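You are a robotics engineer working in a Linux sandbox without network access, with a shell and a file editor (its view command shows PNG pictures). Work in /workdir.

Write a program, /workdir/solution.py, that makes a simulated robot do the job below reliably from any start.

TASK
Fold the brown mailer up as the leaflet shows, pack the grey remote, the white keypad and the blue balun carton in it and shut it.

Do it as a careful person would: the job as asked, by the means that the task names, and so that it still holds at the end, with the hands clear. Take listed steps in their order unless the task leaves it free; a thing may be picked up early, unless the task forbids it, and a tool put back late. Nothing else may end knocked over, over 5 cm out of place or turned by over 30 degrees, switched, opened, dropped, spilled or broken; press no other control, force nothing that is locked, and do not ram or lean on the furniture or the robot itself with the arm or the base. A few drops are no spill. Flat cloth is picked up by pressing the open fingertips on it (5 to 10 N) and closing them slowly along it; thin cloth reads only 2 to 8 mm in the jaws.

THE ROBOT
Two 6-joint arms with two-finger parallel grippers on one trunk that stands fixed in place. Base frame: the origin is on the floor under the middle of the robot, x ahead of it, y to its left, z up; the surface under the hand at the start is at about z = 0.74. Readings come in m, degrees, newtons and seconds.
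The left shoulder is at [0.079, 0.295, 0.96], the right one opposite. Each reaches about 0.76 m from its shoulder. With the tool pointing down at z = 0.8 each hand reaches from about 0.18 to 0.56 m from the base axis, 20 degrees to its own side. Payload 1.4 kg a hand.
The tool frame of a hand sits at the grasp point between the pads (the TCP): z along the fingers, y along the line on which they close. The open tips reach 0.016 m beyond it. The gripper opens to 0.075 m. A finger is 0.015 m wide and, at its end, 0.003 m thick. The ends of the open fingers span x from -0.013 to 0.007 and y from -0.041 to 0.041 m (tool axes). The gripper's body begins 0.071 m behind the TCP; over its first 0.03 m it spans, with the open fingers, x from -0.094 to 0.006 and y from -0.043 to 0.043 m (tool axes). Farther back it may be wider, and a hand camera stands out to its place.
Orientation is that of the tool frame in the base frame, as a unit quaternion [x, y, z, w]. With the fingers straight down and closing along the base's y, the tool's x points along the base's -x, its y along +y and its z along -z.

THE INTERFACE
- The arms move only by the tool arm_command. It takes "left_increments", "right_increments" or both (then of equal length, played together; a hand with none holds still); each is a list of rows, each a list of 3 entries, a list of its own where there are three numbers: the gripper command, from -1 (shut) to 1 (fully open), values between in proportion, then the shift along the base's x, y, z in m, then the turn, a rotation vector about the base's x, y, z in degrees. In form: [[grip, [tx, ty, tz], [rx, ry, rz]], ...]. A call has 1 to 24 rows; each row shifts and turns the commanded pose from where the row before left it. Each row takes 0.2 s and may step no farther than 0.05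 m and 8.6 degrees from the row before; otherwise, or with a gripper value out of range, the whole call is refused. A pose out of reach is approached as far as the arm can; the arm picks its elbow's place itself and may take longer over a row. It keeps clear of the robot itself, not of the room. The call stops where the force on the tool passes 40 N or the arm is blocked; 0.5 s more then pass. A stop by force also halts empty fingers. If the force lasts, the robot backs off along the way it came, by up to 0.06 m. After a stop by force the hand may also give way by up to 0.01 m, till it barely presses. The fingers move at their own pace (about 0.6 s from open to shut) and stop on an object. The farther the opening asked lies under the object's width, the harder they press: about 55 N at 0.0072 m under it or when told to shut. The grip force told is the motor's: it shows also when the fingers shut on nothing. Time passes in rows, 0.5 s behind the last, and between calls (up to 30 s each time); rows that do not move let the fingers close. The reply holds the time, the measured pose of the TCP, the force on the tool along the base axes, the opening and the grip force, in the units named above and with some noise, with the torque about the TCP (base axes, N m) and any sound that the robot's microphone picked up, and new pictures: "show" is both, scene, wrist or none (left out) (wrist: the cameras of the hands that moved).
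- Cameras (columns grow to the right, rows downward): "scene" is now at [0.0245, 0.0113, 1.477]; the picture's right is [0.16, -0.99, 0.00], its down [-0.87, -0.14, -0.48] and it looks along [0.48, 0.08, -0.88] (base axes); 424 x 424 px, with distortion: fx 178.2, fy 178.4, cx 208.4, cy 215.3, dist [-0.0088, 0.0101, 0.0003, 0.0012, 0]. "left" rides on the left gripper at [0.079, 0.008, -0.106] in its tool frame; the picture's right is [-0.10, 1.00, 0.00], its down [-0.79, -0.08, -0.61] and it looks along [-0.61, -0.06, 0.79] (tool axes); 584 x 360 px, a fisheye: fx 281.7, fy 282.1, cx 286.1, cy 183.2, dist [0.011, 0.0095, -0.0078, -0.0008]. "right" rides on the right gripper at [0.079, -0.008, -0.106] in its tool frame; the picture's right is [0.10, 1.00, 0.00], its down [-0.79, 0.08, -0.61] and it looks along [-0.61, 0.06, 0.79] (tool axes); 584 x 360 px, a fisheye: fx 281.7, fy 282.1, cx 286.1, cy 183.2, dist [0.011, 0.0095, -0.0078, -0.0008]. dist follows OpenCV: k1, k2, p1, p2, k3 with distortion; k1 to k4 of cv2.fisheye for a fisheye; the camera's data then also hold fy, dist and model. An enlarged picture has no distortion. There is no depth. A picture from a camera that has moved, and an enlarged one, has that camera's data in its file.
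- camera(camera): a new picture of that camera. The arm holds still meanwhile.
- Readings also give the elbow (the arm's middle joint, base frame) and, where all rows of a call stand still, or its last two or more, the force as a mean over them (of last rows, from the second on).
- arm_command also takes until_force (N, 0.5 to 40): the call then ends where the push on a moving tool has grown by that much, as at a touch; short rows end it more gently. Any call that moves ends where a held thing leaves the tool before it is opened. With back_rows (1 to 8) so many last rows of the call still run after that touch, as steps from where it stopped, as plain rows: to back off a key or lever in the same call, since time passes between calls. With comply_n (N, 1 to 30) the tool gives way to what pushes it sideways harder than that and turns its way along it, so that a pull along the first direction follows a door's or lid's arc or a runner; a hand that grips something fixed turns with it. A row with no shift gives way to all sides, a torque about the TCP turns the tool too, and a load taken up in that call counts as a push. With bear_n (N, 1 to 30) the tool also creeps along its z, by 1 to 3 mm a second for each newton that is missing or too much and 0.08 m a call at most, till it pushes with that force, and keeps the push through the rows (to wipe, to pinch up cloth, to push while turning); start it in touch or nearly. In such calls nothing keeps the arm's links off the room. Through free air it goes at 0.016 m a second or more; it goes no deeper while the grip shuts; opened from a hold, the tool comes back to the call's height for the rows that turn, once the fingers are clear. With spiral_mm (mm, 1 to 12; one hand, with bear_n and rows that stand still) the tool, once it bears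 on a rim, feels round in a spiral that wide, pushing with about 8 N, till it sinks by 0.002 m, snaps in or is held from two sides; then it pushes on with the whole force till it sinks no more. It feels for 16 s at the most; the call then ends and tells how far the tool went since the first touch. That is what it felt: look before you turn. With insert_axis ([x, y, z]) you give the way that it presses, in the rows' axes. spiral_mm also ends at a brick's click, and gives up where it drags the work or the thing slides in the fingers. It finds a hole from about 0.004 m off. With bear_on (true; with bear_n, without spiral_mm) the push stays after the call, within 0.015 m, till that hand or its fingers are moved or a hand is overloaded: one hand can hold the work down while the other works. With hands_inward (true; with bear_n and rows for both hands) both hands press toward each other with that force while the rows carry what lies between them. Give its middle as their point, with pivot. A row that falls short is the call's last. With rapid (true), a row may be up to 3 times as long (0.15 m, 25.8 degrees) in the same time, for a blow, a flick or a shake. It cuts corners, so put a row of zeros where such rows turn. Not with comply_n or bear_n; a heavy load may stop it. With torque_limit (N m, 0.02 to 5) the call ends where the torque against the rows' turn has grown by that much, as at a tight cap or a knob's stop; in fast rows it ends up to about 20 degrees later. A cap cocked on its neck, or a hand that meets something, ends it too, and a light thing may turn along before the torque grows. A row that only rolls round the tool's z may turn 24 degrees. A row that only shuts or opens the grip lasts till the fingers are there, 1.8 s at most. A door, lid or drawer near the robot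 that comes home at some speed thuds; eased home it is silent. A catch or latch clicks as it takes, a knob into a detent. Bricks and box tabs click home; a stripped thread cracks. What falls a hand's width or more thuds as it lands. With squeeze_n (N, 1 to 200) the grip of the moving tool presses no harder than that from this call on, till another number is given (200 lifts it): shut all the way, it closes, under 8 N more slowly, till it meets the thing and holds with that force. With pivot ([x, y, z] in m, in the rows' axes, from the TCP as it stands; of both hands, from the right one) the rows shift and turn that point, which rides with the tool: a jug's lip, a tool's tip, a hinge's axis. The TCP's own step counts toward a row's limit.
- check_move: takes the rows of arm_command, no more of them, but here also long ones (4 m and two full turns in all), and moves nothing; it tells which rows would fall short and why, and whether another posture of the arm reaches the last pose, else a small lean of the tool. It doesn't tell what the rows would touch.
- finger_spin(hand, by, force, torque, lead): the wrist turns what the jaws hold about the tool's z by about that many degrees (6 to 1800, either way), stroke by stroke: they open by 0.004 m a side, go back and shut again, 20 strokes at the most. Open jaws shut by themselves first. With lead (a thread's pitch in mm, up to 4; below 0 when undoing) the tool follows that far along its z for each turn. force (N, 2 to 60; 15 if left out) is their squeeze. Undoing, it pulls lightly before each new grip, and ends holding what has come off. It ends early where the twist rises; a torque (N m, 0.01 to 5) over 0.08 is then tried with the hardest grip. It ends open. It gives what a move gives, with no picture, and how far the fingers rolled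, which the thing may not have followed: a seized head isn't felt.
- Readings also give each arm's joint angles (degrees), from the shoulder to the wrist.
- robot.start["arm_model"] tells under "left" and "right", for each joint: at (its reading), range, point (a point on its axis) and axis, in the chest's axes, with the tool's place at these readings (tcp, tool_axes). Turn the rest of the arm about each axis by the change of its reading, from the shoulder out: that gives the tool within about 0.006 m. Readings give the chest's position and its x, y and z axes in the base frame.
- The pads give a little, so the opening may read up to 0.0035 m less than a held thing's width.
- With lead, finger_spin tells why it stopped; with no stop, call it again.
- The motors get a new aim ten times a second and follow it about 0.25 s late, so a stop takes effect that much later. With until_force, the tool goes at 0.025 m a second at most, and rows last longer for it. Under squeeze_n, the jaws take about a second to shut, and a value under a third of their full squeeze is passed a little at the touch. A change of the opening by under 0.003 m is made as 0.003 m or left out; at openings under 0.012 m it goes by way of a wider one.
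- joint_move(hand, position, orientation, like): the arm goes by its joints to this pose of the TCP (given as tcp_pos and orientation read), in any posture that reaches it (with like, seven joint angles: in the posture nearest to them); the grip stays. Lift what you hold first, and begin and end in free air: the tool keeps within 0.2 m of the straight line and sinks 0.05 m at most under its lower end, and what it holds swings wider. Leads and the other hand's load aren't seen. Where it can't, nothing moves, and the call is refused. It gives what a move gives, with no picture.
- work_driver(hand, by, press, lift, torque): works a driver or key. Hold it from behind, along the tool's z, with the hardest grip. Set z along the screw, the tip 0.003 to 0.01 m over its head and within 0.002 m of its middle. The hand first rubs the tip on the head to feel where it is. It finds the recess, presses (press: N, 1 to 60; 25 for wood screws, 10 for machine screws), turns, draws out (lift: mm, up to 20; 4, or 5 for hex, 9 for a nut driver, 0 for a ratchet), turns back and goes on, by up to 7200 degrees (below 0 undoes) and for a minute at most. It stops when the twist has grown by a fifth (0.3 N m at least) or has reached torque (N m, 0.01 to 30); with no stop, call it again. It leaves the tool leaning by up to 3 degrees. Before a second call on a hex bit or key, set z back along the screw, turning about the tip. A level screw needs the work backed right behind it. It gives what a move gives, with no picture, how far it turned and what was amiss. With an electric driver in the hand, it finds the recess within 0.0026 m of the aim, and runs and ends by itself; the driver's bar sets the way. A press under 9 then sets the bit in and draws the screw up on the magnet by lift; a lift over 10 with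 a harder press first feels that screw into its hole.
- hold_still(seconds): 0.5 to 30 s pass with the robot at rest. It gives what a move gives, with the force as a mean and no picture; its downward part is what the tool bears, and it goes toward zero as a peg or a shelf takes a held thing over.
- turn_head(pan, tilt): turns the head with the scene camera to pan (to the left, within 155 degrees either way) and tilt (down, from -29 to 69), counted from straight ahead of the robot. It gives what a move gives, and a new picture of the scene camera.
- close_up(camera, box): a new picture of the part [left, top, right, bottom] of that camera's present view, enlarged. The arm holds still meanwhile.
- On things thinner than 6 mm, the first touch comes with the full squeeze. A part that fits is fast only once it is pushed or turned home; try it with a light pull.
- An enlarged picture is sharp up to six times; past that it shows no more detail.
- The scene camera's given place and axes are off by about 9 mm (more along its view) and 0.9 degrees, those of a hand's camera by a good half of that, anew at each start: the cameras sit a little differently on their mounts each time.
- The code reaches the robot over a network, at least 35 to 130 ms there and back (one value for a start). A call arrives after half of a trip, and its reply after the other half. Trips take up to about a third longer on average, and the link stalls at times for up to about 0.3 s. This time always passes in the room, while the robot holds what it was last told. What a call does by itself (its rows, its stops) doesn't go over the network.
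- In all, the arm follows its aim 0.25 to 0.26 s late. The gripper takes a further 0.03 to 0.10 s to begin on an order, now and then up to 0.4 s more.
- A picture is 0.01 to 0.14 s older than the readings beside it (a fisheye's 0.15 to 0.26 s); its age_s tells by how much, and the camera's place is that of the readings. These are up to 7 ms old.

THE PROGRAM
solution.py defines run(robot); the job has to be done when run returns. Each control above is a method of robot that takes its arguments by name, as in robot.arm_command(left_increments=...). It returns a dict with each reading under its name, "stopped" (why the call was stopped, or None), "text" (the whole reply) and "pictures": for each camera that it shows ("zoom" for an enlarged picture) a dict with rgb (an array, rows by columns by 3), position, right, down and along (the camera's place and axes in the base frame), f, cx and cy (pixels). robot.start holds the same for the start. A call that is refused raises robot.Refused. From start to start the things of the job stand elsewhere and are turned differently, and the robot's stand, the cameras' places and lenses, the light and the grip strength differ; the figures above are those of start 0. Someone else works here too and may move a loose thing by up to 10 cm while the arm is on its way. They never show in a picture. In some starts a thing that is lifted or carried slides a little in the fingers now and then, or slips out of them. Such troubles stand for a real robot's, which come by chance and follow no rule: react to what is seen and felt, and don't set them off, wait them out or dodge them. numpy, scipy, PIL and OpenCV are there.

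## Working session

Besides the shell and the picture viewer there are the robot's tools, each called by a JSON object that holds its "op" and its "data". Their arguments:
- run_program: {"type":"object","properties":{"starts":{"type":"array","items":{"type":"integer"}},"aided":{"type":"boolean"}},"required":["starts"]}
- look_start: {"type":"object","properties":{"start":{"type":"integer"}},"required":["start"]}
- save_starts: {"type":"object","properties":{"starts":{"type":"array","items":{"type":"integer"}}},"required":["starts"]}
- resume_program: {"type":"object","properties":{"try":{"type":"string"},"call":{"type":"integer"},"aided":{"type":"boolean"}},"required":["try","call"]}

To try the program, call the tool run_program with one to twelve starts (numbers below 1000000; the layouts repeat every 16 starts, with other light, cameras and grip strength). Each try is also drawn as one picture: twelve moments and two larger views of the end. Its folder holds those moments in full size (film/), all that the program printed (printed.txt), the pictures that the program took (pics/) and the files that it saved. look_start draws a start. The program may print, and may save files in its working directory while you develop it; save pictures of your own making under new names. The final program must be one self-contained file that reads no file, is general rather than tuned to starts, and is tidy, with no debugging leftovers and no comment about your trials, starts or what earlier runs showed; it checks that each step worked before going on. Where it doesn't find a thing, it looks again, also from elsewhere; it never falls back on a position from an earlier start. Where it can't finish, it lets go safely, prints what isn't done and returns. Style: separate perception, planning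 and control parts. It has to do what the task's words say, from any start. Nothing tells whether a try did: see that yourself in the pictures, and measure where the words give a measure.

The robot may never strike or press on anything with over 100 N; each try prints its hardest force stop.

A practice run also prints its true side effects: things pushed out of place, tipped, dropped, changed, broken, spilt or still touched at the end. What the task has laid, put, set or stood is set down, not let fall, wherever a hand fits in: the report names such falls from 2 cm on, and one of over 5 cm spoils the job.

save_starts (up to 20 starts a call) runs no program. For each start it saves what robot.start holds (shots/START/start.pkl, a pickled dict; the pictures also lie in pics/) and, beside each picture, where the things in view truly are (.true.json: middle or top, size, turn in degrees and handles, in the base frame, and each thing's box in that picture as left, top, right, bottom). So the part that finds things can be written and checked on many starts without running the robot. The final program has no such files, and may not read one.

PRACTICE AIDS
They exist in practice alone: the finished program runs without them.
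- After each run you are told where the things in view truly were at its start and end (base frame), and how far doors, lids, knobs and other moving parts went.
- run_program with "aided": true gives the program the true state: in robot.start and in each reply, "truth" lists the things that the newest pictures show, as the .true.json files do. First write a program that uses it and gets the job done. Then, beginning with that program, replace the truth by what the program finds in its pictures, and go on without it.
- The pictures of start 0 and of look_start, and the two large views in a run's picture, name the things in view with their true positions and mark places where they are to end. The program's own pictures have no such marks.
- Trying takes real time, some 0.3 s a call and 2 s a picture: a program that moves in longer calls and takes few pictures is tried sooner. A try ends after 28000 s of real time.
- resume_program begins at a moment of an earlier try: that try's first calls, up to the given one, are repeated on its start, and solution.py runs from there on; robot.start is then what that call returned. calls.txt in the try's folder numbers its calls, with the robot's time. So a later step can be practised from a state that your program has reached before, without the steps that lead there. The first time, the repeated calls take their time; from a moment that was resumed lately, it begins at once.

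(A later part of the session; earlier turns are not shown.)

```bash
cd /workdir; ls; ls src dev; wc -l src/*.py dev/*.py; cat src/a_geom.py src/b_model.py
```

```text
__pycache__
dev
pics
runs
shots
solution.py
src
start0
dev:
cal48.pkl
cal49.pkl
cal8.py
ck.py
dq-1.npy
dq1.npy
e1.py
e2.py
e3.py
e4.py
e5.py
e6.py
e7.py
exp.py
g1.py
kin.py
l.sh
lib0.py
ll.sh
mk.sh
model0.py
mont.py
off.py
rec.py
t1.py
t10.py
t2.py
t3.py
t4.py
t5.py
t6.py
t7.py
t8.py
t9.py
util.py
v1.py
v2.py
v3.py
v4.py
v5.py
v6.py
v7.py
v8.py
v9.py
vb.py
x1.py
x2.py
x3.py
x4.py
x5.py
x6.py
x7.py
xh.py

src:
a_geom.py
b_model.py
c1_vision.py
c2_calibration.py
d_control.py
   211 src/a_geom.py
    56 src/b_model.py
   172 src/c1_vision.py
    55 src/c2_calibration.py
   135 src/d_control.py
     1 dev/cal8.py
    65 dev/ck.py
    26 dev/e1.py
    24 dev/e2.py
    17 dev/e3.py
    21 dev/e4.py
    17 dev/e5.py
    20 dev/e6.py
    18 dev/e7.py
    14 dev/exp.py
    38 dev/g1.py
    29 dev/kin.py
    69 dev/lib0.py
    39 dev/model0.py
    20 dev/mont.py
    95 dev/off.py
    47 dev/rec.py
    14 dev/t1.py
    10 dev/t10.py
    20 dev/t2.py
    20 dev/t3.py
    27 dev/t4.py
    17 dev/t5.py
    17 dev/t6.py
    24 dev/t7.py
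     5 dev/t8.py
     5 dev/t9.py
    26 dev/util.py
    12 dev/v1.py
     8 dev/v2.py
    31 dev/v3.py
    11 dev/v4.py
    31 dev/v5.py
    12 dev/v6.py
    21 dev/v7.py
    17 dev/v8.py
    24 dev/v9.py
    15 dev/vb.py
    39 dev/x1.py
    21 dev/x2.py
    11 dev/x3.py
    19 dev/x4.py
     2 dev/x5.py
    10 dev/x6.py
    10 dev/x7.py
   646 dev/xh.py
  2314 total
import re

import cv2
import numpy as np
from scipy.spatial import ConvexHull
from scipy.spatial.transform import Rotation

# ---------------------------------------------------------------------------
# Geometry. Lengths are millimetres and angles degrees throughout.
# ---------------------------------------------------------------------------

SIDES = (1, -1)
HAND_NAME = {1: 'right', -1: 'left'}
UP = np.array([0.0, 0.0, 1.0])
TABLE_Z = 740.0


def sin(a):
    return np.sin(np.radians(a))


def cos(a):
    return np.cos(np.radians(a))


def atan2(y, x):
    return np.degrees(np.arctan2(y, x))


def wrap(a, period=360.0):
    return (a + period / 2) % period - period / 2


def vec(*xs):
    return np.array(xs, float)


def norm(v):
    return float(np.linalg.norm(v))


def unit(v):
    return np.asarray(v, float) / norm(v)


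def turn(rotation_vector):
    return cv2.Rodrigues(np.radians(np.asarray(rotation_vector, float)))[0]


def turn_z(a):
    return turn((0, 0, a))


def turn_vector(matrix):
    return Rotation.from_matrix(matrix).as_rotvec(degrees=True)


class Pose:
    """A rigid placement: rotation R and position p."""

    def __init__(self, R=None, p=(0, 0, 0)):
        self.R = np.eye(3) if R is None else R
        self.p = np.array(p, float)

    def __matmul__(self, other):
        return Pose(self.R @ other.R, self.R @ other.p + self.p)

    def __call__(self, points):
        return np.asarray(points, float) @ self.R.T + self.p

    def inverse(self):
        return Pose(self.R.T, -self.R.T @ self.p)

    def shifted(self, offset):
        return Pose(self.R, self.p + offset)

    @property
    def yaw(self):
        return atan2(self.R[1, 0], self.R[0, 0])


def nudged(pose, change):
    """A pose shifted and turned in its own axes."""
    return pose @ Pose(turn(change[3:6]), change[:3])


def flat_pose(x, y, yaw, z=TABLE_Z):
    return Pose(turn_z(yaw), (x, y, z))


def pointing(azimuth, tilt, roll=0.0):
    """Tool axes with the fingers leaning by tilt toward azimuth; at roll 0 the camera trails."""
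    z = vec(cos(azimuth) * sin(tilt), sin(azimuth) * sin(tilt), -cos(tilt))
    x = vec(-cos(azimuth) * cos(tilt), -sin(azimuth) * cos(tilt), -sin(tilt))
    return np.column_stack([x, np.cross(z, x), z]) @ turn_z(roll)


# ---------------------------------------------------------------------------
# The arms
# ---------------------------------------------------------------------------

JOINT_RANGE = np.array([[-148, 173], [-88, 118], [2, 175], [-88, 88], [2, 178], [-118, 118]], float)
UPPER_ARM, FOREARM, FOREARM_KINK, WRIST_LINK = 264.0, 252.3, 13.76, 73.7
WRIST_IN_TOOL = vec(-44.0, 0.0, -166.4)
TIP = 16.0
OPEN = 75.0


def shoulder(side):
    return vec(60.0, -300.0 * side, 960.0)


def joints_for(side, tool):
    """Joint angles that reach a tool pose, or point at it where the arm is too short."""
    reach = tool(WRIST_IN_TOOL) - shoulder(side)
    heading = atan2(reach[1], reach[0])
    out, across = vec(cos(heading), sin(heading), 0), vec(-sin(heading), cos(heading), 0)
    x, z = tool.R[:, 0], tool.R[:, 2]
    pitch = atan2(z @ out, z[2]) % 360
    link = out * sin(pitch) + UP * cos(pitch)
    reach = reach - WRIST_LINK * link
    r, h = reach @ out - 20.0, reach[2]
    c = (r * r + h * h - UPPER_ARM ** 2 - FOREARM ** 2) / (2 * UPPER_ARM * FOREARM)
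    bend = np.degrees(np.arccos(np.clip(c, -1, 1)))
    q2 = atan2(r, h) - atan2(FOREARM * sin(bend), UPPER_ARM + FOREARM * cos(bend))
    q3 = bend + FOREARM_KINK
    x0 = np.cross(across, link)
    return vec(side * heading, q2, q3, pitch - q2 - q3, 90 - side * np.degrees(np.arcsin(z @ across)),
               side * atan2(np.cross(x0, x) @ z, x0 @ x))


def arm_shape(side, q):
    """Tool pose and the chain (shoulder, elbow, forearm end, wrist) for joint angles q."""
    heading, pitch = side * q[0], q[1] + q[2] + q[3]
    out, across = vec(cos(heading), sin(heading), 0), vec(-sin(heading), cos(heading), 0)
    chain = [shoulder(side) + 20.0 * out]
    for length, a in ((UPPER_ARM, q[1]), (FOREARM, q[1] + q[2] - FOREARM_KINK), (WRIST_LINK, pitch)):
        chain.append(chain[-1] + length * (out * sin(a) + UP * cos(a)))
    link = out * sin(pitch) + UP * cos(pitch)
    swing = side * (90 - q[4])
    z, x = link * cos(swing) + across * sin(swing), np.cross(across, link)
    R = np.column_stack([x, np.cross(z, x), z]) @ turn_z(side * q[5])
    return Pose(R, chain[-1] - R @ WRIST_IN_TOOL), np.array(chain)


def joint_margin(side, tool):
    """Degrees left to the nearest joint limit; a nearly straight elbow counts as a limit."""
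    q = joints_for(side, tool)
    return min(np.minimum(q - JOINT_RANGE[:, 0], JOINT_RANGE[:, 1] - q).min(), q[2] - FOREARM_KINK - 12)


JOINT_GIVE = np.degrees(1 / vec(350, 400, 550, 35, 17, 11))
HAND_SAG = vec(0, -0.05, -0.03, -0.5, -0.85, -0.2)
HAND_MIDDLE = vec(-25, 0, -120)


def joint_torques(side, q, point, force):
    """Torques (N m) with which the joints press a point of the tool with a force (N)."""
    tool, chain = arm_shape(side, q)
    across = vec(-sin(side * q[0]), cos(side * q[0]), 0)
    axes = [side * UP, across, across, across, side * np.cross(across, unit(chain[3] - chain[2])), side * tool.R[:, 2]]
    origins = np.array([shoulder(side), *chain, chain[3]])
    return np.cross(axes, tool(point) - origins) @ np.asarray(force, float) / 1000


def bent(side, tool, change):
    """A tool pose after its joints have turned by change(joint angles)."""
    q = joints_for(side, tool)
    before, after = arm_shape(side, q)[0], arm_shape(side, q + change(q))[0]
    return Pose(after.R @ before.R.T @ tool.R, tool.p + after.p - before.p)


def leaning(side, tool, force, point=(0, 0, TIP)):
    """The pose to command so that a point of the tool, blocked where it is, presses with this force (N)."""
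    return bent(side, tool, lambda q: JOINT_GIVE * joint_torques(side, q, point, force))


class ArmErrors:
    """How an arm differs from its readings: offsets of its joints, sag of its wrist and the set of its shoulder."""

    def __init__(self, side, offsets=np.zeros(6), stand=Pose()):
        self.side, self.offsets, self.stand = side, offsets, stand

    def _joints(self, q):
        return self.offsets + HAND_SAG * joint_torques(self.side, q, HAND_MIDDLE, 9.81 * UP)

    def true(self, read):
        return self.stand @ bent(self.side, read, self._joints)

    def read(self, true):
        return bent(self.side, self.stand.inverse() @ true, lambda q: -self._joints(q - self._joints(q)))


HAND_BALLS = np.array([(0, 0, 0, 19), (-80, -35, -80, 17), (-80, 35, -80, 17), (-10, -35, -80, 25), (-10, 35, -80, 25),
                       (82, 0, -120, 30), (-44, 0, -166, 42)], float)


def arm_balls(side, tool):
    """Balls (middle and radius) that cover a hand and its forearm."""
    chain = arm_shape(side, joints_for(side, tool))[1]
    forearm = [(*(chain[2] + t * (chain[1] - chain[2])), 42) for t in (0, 0.25, 0.5, 0.75, 1)]
    return np.vstack([np.column_stack([tool(HAND_BALLS[:, :3]), HAND_BALLS[:, 3]]), forearm])


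def body_clearance(side, tool):
    """Room between a hand and the robot's own plate and shoulders."""
    x, y, z, radius = arm_balls(side, tool)[:-3].T
    plate = np.stack([x - 170, z - 868], -1)
    plate = np.linalg.norm(np.maximum(plate, 0), axis=-1) + np.minimum(plate.max(-1), 0)
    shoulders = np.linalg.norm([x - 15, np.abs(y) - 300, np.maximum(z - 950, 0)], axis=0) - 111
    return (np.minimum(plate, shoulders) - radius).min()


# ---------------------------------------------------------------------------
# The mailer. Its frame lies on the table under the middle of its floor: x to the right, y toward the lid.
# Every panel is given where it lies in the flat blank; a fold is 0 when flat and 90 when the mailer is shut.
# ---------------------------------------------------------------------------

CARD = 3.0
HALF_WIDTH, HALF_DEPTH, WALL_HEIGHT = 98.3, 56.5, 67.0


def arc(x, y, radius, angles):
    return [(x + radius * cos(a), y + radius * sin(a)) for a in angles]


def mirrored(points):
    return [(-x, y) for x, y in reversed(points)]


def make_panels():
    """name: (parent, point on the crease, axis of the fold, anticlockwise outline)."""
    middle = {
        'floor': (None, 0, [(98.3, -56.5), (98.3, 56.5)]),
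        'front': ('floor', -56.5, arc(0, -123, 11, (80, 50, 25, 0)) + [(94.8, -123), (94.8, -56.5)]),
        'back': ('floor', 56.5, [(94.8, 56.5), (94.8, 123.4)]),
        'lid': ('back', 123.4, [(87.1, 123.4), (87.1, 232.8)]),
        'tuck': ('lid', 232.8, [(82.3, 232.8)] + arc(62.3, 273.8, 20, (0, 22, 45, 68, 90)))}
    right = {
        'front ear': ('front', 94.8, [(94.8, -121), (121, -120), (146.5, -107), (146.5, -63), (143, -59.5), (94.8, -59.5)]),
        'back ear': ('back', 94.8, [(94.8, 59.5), (143, 59.5), (146.5, 63), (146.5, 107), (121, 120), (94.8, 121)]),
        'wing': ('lid', 87.1, [(87.1, 126.5), (100, 128.5), (113, 135.5), (128, 151), (144.5, 174), (144.5, 208), (87.1, 227)]),
        'outer': ('floor', 98.3, [(98.3, -57.5), (165.3, -57.5), (165.3, 57.5), (98.3, 57.5)]),
        'top': ('outer', 165.3, [(165.3, -53.6), (172.2, -53.6), (172.2, 53.6), (165.3, 53.6)]),
        'inner': ('top', 172.2, [(172.2, -53.6), (237, -50.7), (237, 50.7), (172.2, 53.6)])}
    panels = {name: (parent, vec(0, y, CARD / 2), vec(np.sign(y), 0, 0), np.array(half + mirrored(half)))
              for name, (parent, y, half) in middle.items()}
    for side in SIDES:
        for name, (parent, x, outline) in right.items():
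            panels[name, side] = ((parent, side) if parent in right else parent, vec(side * x, 0, CARD / 2), vec(0, -side, 0),
                                  np.array(outline if side > 0 else mirrored(outline)))
    return panels


PANELS = make_panels()


def panel_frames(place, folds):
    """Where each panel is when the floor lies at place and the creases are folded so far."""
    frames = {}
    for name, (parent, crease, axis, _) in PANELS.items():
        if parent is None:
            frames[name] = place
        else:
            R = turn(axis * folds.get(name, 0.0))
            frames[name] = frames[parent] @ Pose(R, crease - R @ crease)
    return frames
```

```bash
cd /workdir; cat src/c1_vision.py src/c2_calibration.py src/d_control.py
```

```text
# ---------------------------------------------------------------------------
# Perception: pictures and edges
# ---------------------------------------------------------------------------

def rows_unit(v):
    return v / (np.linalg.norm(v, axis=-1, keepdims=True) + 1e-9)


def rows_dot(a, b):
    return (a * b).sum(-1)


def sample(image, pixels):
    """Values of an image at any array of pixel positions; NaN outside it."""
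    flat = np.asarray(pixels, np.float32).reshape(-1, 2)
    block = np.zeros((-(-len(flat) // 1024) * 1024 or 1024, 2), np.float32)
    block[:len(flat)] = flat
    values = cv2.remap(image, block.reshape(-1, 1024, 2), None, cv2.INTER_LINEAR, borderValue=np.nan)
    return values.reshape(-1)[:len(flat)].reshape(np.shape(pixels)[:-1])


class View:
    """A picture with its lens and the camera's place (axes: right, down, along)."""

    def __init__(self, picture):
        self.rgb = np.asarray(picture['rgb'])
        axes = np.column_stack([picture[k] for k in ('right', 'down', 'along')]).astype(float)
        self.camera = Pose(Rotation.from_matrix(axes).as_matrix(), 1000 * np.array(picture['position']))
        self.focus = vec(picture['f'], picture.get('fy', picture['f']))
        self.centre = vec(picture['cx'], picture['cy'])
        self.fisheye = picture.get('model') == 'fisheye'
        self.distortion = np.array(picture.get('dist', np.zeros(5)), float)
        smooth = np.log(cv2.GaussianBlur(self.rgb.astype(np.float32), (0, 0), 0.7) + 8)
        self.redness = smooth[..., 0] - smooth[..., 1]
        self.light = smooth.mean(-1)
        self.grey = cv2.GaussianBlur(self.rgb.astype(np.float32).mean(-1), (0, 0), 0.7)
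        self.dark = self.light < np.percentile(self.light, 80) - 0.95
        self.card_redness = np.where(self.dark, np.float32(np.nan), self.redness)

    def pixels(self, points, camera=None):
        x, y, z = np.moveaxis((camera or self.camera).inverse()(points), -1, 0)
        k = self.distortion
        if self.fisheye:
            r = np.hypot(x, y) + 1e-9
            t = np.arctan2(r, z)
            scale = np.minimum(t, 1.6) * (1 + np.polyval([k[3], k[2], k[1], k[0], 0], np.minimum(t, 1.3) ** 2)) / r
            a, b = x * scale, y * scale
        else:
            a, b = x / np.maximum(z, 1), y / np.maximum(z, 1)
            r2 = a * a + b * b
            scale = 1 + r2 * (k[0] + r2 * (k[1] + r2 * k[4]))
            a, b = (a * scale + 2 * k[2] * a * b + k[3] * (r2 + 2 * a * a),
                    b * scale + 2 * k[3] * a * b + k[2] * (r2 + 2 * b * b))
        return np.stack([a, b], -1) * self.focus + self.centre

    def normals(self, points, directions, camera=None):
        """Pixels of edge points and the unit directions in the picture across those edges."""
        pixels = self.pixels(points, camera)
        return pixels, rows_unit(self.pixels(points + directions, camera) - pixels)


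def find_edges(image, pixels, normals, reach, least, signed=True):
    """Looks along each normal for the steepest drop. Gives its offset in pixels and its steepness (0: none)."""
    steps = np.arange(-reach - 1.5, reach + 1.6, 0.5)
    profile = sample(image, pixels[:, None] + steps[:, None] * normals[:, None])
    drop = (profile[:, :-4] - profile[:, 4:]) / 2
    drop, steps = np.nan_to_num(drop if signed else np.abs(drop)), steps[2:-2]
    best = 1 + (drop * (1 - 0.4 * (steps / reach) ** 2))[:, 1:-1].argmax(1)
    before, peak, after = (drop[np.arange(len(best)), best + k] for k in (-1, 0, 1))
    shift = 0.25 * (before - after) / np.minimum(before - 2 * peak + after, -1e-6)
    return steps[best] + np.clip(shift, -0.5, 0.5), np.where((peak > least) & (before > 0) & (after > 0), peak, 0.0)


def solve(residuals, guess, spread, rounds=3, soft=1.0, start=None):
    """Robust least squares for parameters expected within spread of a guess. Gives them and their uncertainty."""
    guess, spread = np.asarray(guess, float), np.asarray(spread, float)
    x = guess.copy() if start is None else np.array(start, float)
    now = residuals(x)
    slopes = np.column_stack([(residuals(x + 0.02 * step) - now) / 0.02 for step in np.eye(len(x))])
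    for _ in range(rounds):
        weights = 1 / (1 + (now / soft) ** 2)
        curvature = slopes.T @ (weights[:, None] * slopes) + np.diag(spread ** -2.0)
        x = x - np.linalg.solve(curvature, slopes.T @ (weights * now) + (x - guess) / spread ** 2)
        now = residuals(x)
    return x, np.sqrt(np.diag(np.linalg.inv(curvature)))


# ---------------------------------------------------------------------------
# Perception: the mailer's edges as a camera sees them
# ---------------------------------------------------------------------------

PANEL_NAMES = list(PANELS)


def make_rim(spacing=5.0):
    """Points along every panel's outline: panel number, place and direction of the outline."""
    rim = []
    for number, (_, _, _, outline) in enumerate(PANELS.values()):
        for a, b in zip(outline, np.roll(outline, -1, 0)):
            count = max(1, round(norm(b - a) / spacing))
            rim += [(number, *(a + (b - a) * (k + 0.5) / count), CARD / 2, *unit(b - a), 0) for k in range(count)]
    rim = np.array(rim)
    return rim[:, 0].astype(int), rim[:, 1:4], rim[:, 4:7]


RIM_PANEL, RIM_POINT, RIM_TANGENT = make_rim()
PANEL_BOUNDS = [ConvexHull(outline).equations for _, _, _, outline in PANELS.values()]


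def panel_depths(frames, eye, points):
    """For each panel and each sight line through a point: how far behind the point it meets the panel, or NaN."""
    depths = []
    for frame, bounds in zip(frames.values(), PANEL_BOUNDS):
        back = frame.inverse()
        origin, ray = back(eye), back(points) - back(eye)
        t = (CARD / 2 - origin[2]) / np.where(np.abs(ray[:, 2]) < 1e-6, 1e-6, ray[:, 2])
        inside = ((origin[:2] + t[:, None] * ray[:, :2]) @ bounds[:, :2].T + bounds[:, 2]).max(1) < 0.3
        depths.append(np.where(inside & (t > 0), (t - 1) * np.linalg.norm(ray, axis=1), np.nan))
    return np.array(depths)


class Rim:
    """The edge points of the mailer that are in sight from eye; skyline marks those with no card behind them."""

    def __init__(self, frames, eye):
        R = np.array([f.R for f in frames.values()])[RIM_PANEL]
        self.panel, self.local = RIM_PANEL, RIM_POINT
        tangent, normal = np.einsum('nij,nj->ni', R, RIM_TANGENT), R[:, :, 2]
        sight = rows_unit(self.points(frames) - eye)
        across = rows_unit(np.cross(tangent, sight))
        across *= np.sign(rows_dot(across, np.cross(tangent, normal)))[:, None]
        self.local = RIM_POINT + np.outer(np.sign(rows_dot(across, normal)), UP * CARD / 2)
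        points = self.points(frames)
        own = np.arange(len(frames))[:, None] == RIM_PANEL
        hidden = ((panel_depths(frames, eye, points) < -5) & ~own).any(0)
        beside = np.fmin(panel_depths(frames, eye, points + 1.5 * across), panel_depths(frames, eye, points + 4 * across))
        keep = ~hidden & ~(beside < 12).any(0) & (np.abs(rows_dot(tangent, sight)) < 0.95)
        self.panel, self.local, self.across = RIM_PANEL[keep], self.local[keep], across[keep]
        self.skyline = np.isnan(beside).all(0)[keep]

    def points(self, frames):
        R, p = np.array([f.R for f in frames.values()]), np.array([f.p for f in frames.values()])
        return np.einsum('nij,nj->ni', R[self.panel], self.local) + p[self.panel]


def outline_match(view, points, across, camera, reach):
    """Pairs outline points with edges of card colour. Gives the paired points' numbers, pixels and normals."""
    pixels, normals = view.normals(points, across, camera)
    offsets, strength = find_edges(view.card_redness, pixels, normals, reach, 0.012)
    found = np.flatnonzero(strength)
    return found, (pixels + offsets[:, None] * normals)[found], normals[found]


def locate_camera(view, place, doubt=8.0):
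    """Where a camera truly is, from the flat blank at place. Also gives the blank's points and their pixels."""
    frames = panel_frames(place, {})
    rim = Rim(frames, view.camera.p)
    points, across = rim.points(frames)[rim.skyline], rim.across[rim.skyline]
    pan = np.arange(-doubt, doubt + 0.1, 1.0)
    trials = [nudged(view.camera, (0, 0, 0, a, b, c)) for a in pan for b in pan for c in pan[::2]]
    band = np.stack([points[::3] - 6 * across[::3], points[::3] + 6 * across[::3]])
    seen = sample(view.card_redness, np.array([view.pixels(band, camera) for camera in trials]))
    camera = trials[np.nansum(np.clip(seen[:, 0] - seen[:, 1], -0.1, 0.1), 1).argmax()]
    for reach in (12, 8, 5, 3, 3):
        found, pixels, normals = outline_match(view, points, across, camera, reach)
        change, _ = solve(lambda x: rows_dot(view.pixels(points[found], nudged(camera, x)) - pixels, normals),
                          np.zeros(6), (10, 10, 10, 3, 3, 3), soft=reach / 4)
        camera = nudged(camera, change)
    good = np.abs(rows_dot(view.pixels(points[found], camera) - pixels, normals)) < 1.5
    return camera, (place.inverse()(points[found][good]), pixels[good], normals[good])


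# ---------------------------------------------------------------------------
# Perception: calibration of the hands and cameras on the flat blank
# ---------------------------------------------------------------------------

def finger_outline():
    """Points on the open fingers' outline as their camera sees it, and directions that lead off the fingers."""
    outer = zip((11, 6, 0, -8, -16, -24, -32, -40, -48), (3.6, 4.4, 5.5, 6.9, 9.2, 12.6, 15.9, 19.2, 22.5))
    inner = zip((12, 6, 0, -8, -16, -24, -32), (-6.2, -11.7, -16.9, -22.2, -27.4, -32.6, -37.9))
    one = [((6, OPEN / 2 + y, z), (0, 0.3, -1), (0, 1, 0)) for z, y in outer]
    one += [((x, OPEN / 2, z), (-0.87, 0, -1), (0, -1, 0)) for z, x in inner]
    one += [((6, OPEN / 2 + 1.2, 14.5), (0, 1, 0), (0, 0, 1))]
    return np.concatenate([np.array(one), np.array(one) * (1, -1, 1)]).transpose(1, 0, 2)


def locate_mount(views, nominal):
    """Where a hand camera truly sits in its tool frame, from the fingers in its pictures."""
    view, darkness = views[0], -np.mean([v.grey for v in views], 0)
    points, tangents, outward = finger_outline()
    change = np.zeros(6)
    for reach in (20, 12, 6, 3, 3):
        camera = nudged(nominal, change)
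        pixels, along = view.normals(points, tangents, camera)
        normals = along[:, ::-1] * (1, -1)
        normals *= np.sign(rows_dot(normals, view.pixels(points + outward, camera) - pixels))[:, None]
        offsets, strength = find_edges(darkness, pixels, normals, reach, 5)
        edges = pixels + offsets[:, None] * normals
        change, _ = solve(lambda x: (strength > 0) * rows_dot(view.pixels(points, nudged(nominal, x)) - edges, normals) / 0.4,
                          np.zeros(6), (3.2, 3.2, 6, 0.35, 0.35, 0.35), soft=reach, start=change)
    return nudged(nominal, change)


def fit_arms(sightings, mounts, place):
    """Fits both arms' errors and the blank's place to sightings (side, read tool, view, matched blank edges)."""
    def unpack(x):
        chest, arms = Pose(None, (0, 0, 960)), {}
        for side, own in zip(SIDES, x[9:].reshape(2, 12)):
            joint = Pose(None, shoulder(side))
            stand = nudged(chest, x[3:9]) @ chest.inverse() @ nudged(joint, own[6:]) @ joint.inverse()
            arms[side] = ArmErrors(side, own[:6], stand)
        return arms, place @ flat_pose(*x[:3], z=0)

    def residuals(x):
        arms, blank = unpack(x)
        return np.concatenate([
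            rows_dot(view.pixels(blank(points), arms[side].true(tool) @ mounts[side]) - pixels, normals) / 3
            for side, tool, view, (points, pixels, normals) in sightings])

    arm = (1, 1, 1, 2.5, 2.5, 2.5, 3, 3, 2, 0.35, 0.35, 0.35)
    spread = np.r_[30, 30, 3, 4, 4, 4, 0.6, 0.6, 0.6, arm, arm]
    x = np.zeros(len(spread))
    for soft in (30, 2):
        x, _ = solve(residuals, np.zeros(len(spread)), spread, soft=soft, start=x)
    return (*unpack(x), 3 * np.median(np.abs(residuals(x))))


# ---------------------------------------------------------------------------
# Control
# ---------------------------------------------------------------------------

ROW_TIME, ROWS_PER_CALL, ROW_TURN = 0.2, 24, 7.2
FAST, SLOW, CREEP = 200.0, 60.0, 25.0
FRICTION_LAG = vec(0.05, 0.22, 0.15, 0.57, 0.45, 0.47)
ARM_SAG = 2.0 * UP


class Setback(Exception):
    """A step did not go as planned."""


class Arms:
    """Drives both arms to true poses: it allows for their calibration, their sag and their joints' friction."""

    def __init__(self, robot):
        self.robot = robot
        self.reading = robot.start
        self.errors = {s: ArmErrors(s) for s in SIDES}
        self.lead = {s: np.zeros(6) for s in SIDES}
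        self.opening = {s: self.gap(s) if self.gap(s) > 4 else 0.0 for s in SIDES}
        self.aim, self.sent = {}, {}
        for side in SIDES:
            self._take_stock(side)

    def read_tool(self, side):
        name = HAND_NAME[side]
        return Pose(Rotation.from_quat(self.reading[name + '_orientation']).as_matrix(),
                    1000 * np.array(self.reading[name + '_tcp_pos']))

    def tool(self, side):
        return self.errors[side].true(self.read_tool(side))

    def gap(self, side):
        return 1000 * self.reading[HAND_NAME[side] + '_finger_gap']

    def force(self, side):
        return np.array(self.reading[HAND_NAME[side] + '_ft_force'])

    def wait(self, seconds):
        self.reading = self.robot.hold_still(seconds=seconds)

    def _command(self, side, read):
        return bent(side, read, lambda q: self.lead[side]).shifted(ARM_SAG)

    def _take_stock(self, side):
        """Works out from a resting, free hand what it was last told."""
        self.aim[side], self.sent[side] = self.tool(side), self._command(side, self.read_tool(side))

    def _between(self, side, a, b, speed):
        """Poses from a to b, one a row. Wide turns follow the joints, so that they stay within range."""
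        swing = turn_vector(b.R @ a.R.T)
        qa, qb = joints_for(side, a), joints_for(side, b)
        by_joints = norm(swing) > 30
        n = max(1, int(np.ceil(max(norm(b.p - a.p) / (speed * ROW_TIME), norm(swing) / ROW_TURN) - 1e-6)))
        while True:
            steps = np.arange(1, n + 1) / n
            turns = [arm_shape(side, qa + t * (qb - qa))[0].R if by_joints else turn(t * swing) @ a.R for t in steps]
            turns[-1] = b.R
            if all(norm(turn_vector(v @ u.T)) <= ROW_TURN + 0.1 for u, v in zip([a.R] + turns, turns)):
                return [Pose(R, a.p + t * (b.p - a.p)) for R, t in zip(turns, steps)]
            n += 1

    def _steps(self, side, path, speed):
        """Pose and opening for each row of a path of poses; a plain number in it sets the opening from there on."""
        steps, at, opening = [], self.aim[side], self.opening[side]
        for item in path:
            if isinstance(item, Pose):
                steps, at = steps + [(pose, opening) for pose in self._between(side, at, item, speed)], item
            else:
                opening = float(item)
        return steps if isinstance(path[-1], Pose) else steps + [(at, opening)]

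    def _row(self, side, pose, opening):
        shift = swing = np.zeros(3)
        if pose is not self.aim[side]:
            before, after = self.errors[side].read(self.aim[side]), self.errors[side].read(pose)
            travel = joints_for(side, after) - joints_for(side, before)
            self.lead[side] = np.clip(self.lead[side] + 3 * travel, -FRICTION_LAG, FRICTION_LAG)
            last, command = self.sent[side], self._command(side, after)
            shift, swing = command.p - last.p, turn_vector(command.R @ last.R.T)
            shift, swing = shift / max(1, norm(shift) / 49.5), swing / max(1, norm(swing) / 8.5)
            self.aim[side], self.sent[side] = pose, Pose(turn(swing) @ last.R, last.p + shift)
        self.opening[side] = opening
        return [2 * opening / OPEN - 1, (shift / 1000).tolist(), swing.tolist()]

    def move_both(self, paths, speed=FAST, holding=False, **options):
        """Plays a path for each hand. True where they ran to their end. Card that slides off a finger is no
        reason to stop, unless the hand is holding something."""
        steps = {s: self._steps(s, path, speed) for s, path in paths.items()}
        length, done = max(len(own) for own in steps.values()), 0
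        steps = {s: own + own[-1:] * (length - len(own)) for s, own in steps.items()}
        while done < length:
            rows = {HAND_NAME[s] + '_increments': [self._row(s, *step) for step in own[done:done + ROWS_PER_CALL]]
                    for s, own in steps.items()}
            self.reading = self.robot.arm_command(show='none', **rows, **options)
            stop = self.reading['stopped']
            for side in steps:
                if stop or any(key.startswith(HAND_NAME[side] + ' hand out of reach') for key in self.reading):
                    self.aim[side], self.sent[side] = self.tool(side), self.read_tool(side)
            if not stop:
                done += ROWS_PER_CALL
                continue
            slip = re.search(r'row (\d+).*left the tool', stop)
            if holding or not slip:
                return False
            done += max(1, min(int(slip.group(1)), length - done - 1))
        return True

    def move(self, side, *path, speed=FAST, **options):
        return self.move_both({side: path}, speed, **options)

    def follow(self, side, *path, speed=SLOW, **options):
        return self.move_both({side: path}, speed, **options)

    def shift(self, side, offset, **options):
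        return self.follow(side, self.aim[side].shifted(offset), **options)

    def settle(self, side, tolerance=1.5, tries=2):
        """Corrects a free hand until it rests where it aims."""
        goal = self.aim[side]
        for _ in range(tries):
            self.wait(0.5)
            if norm(goal.p - self.tool(side).p) < tolerance:
                return
            self._take_stock(side)
            self.follow(side, goal)

    def touch(self, side, depth, force=9):
        """Lowers the hand until it meets something."""
        return not self.shift(side, -UP * depth, speed=CREEP, until_force=force)
```

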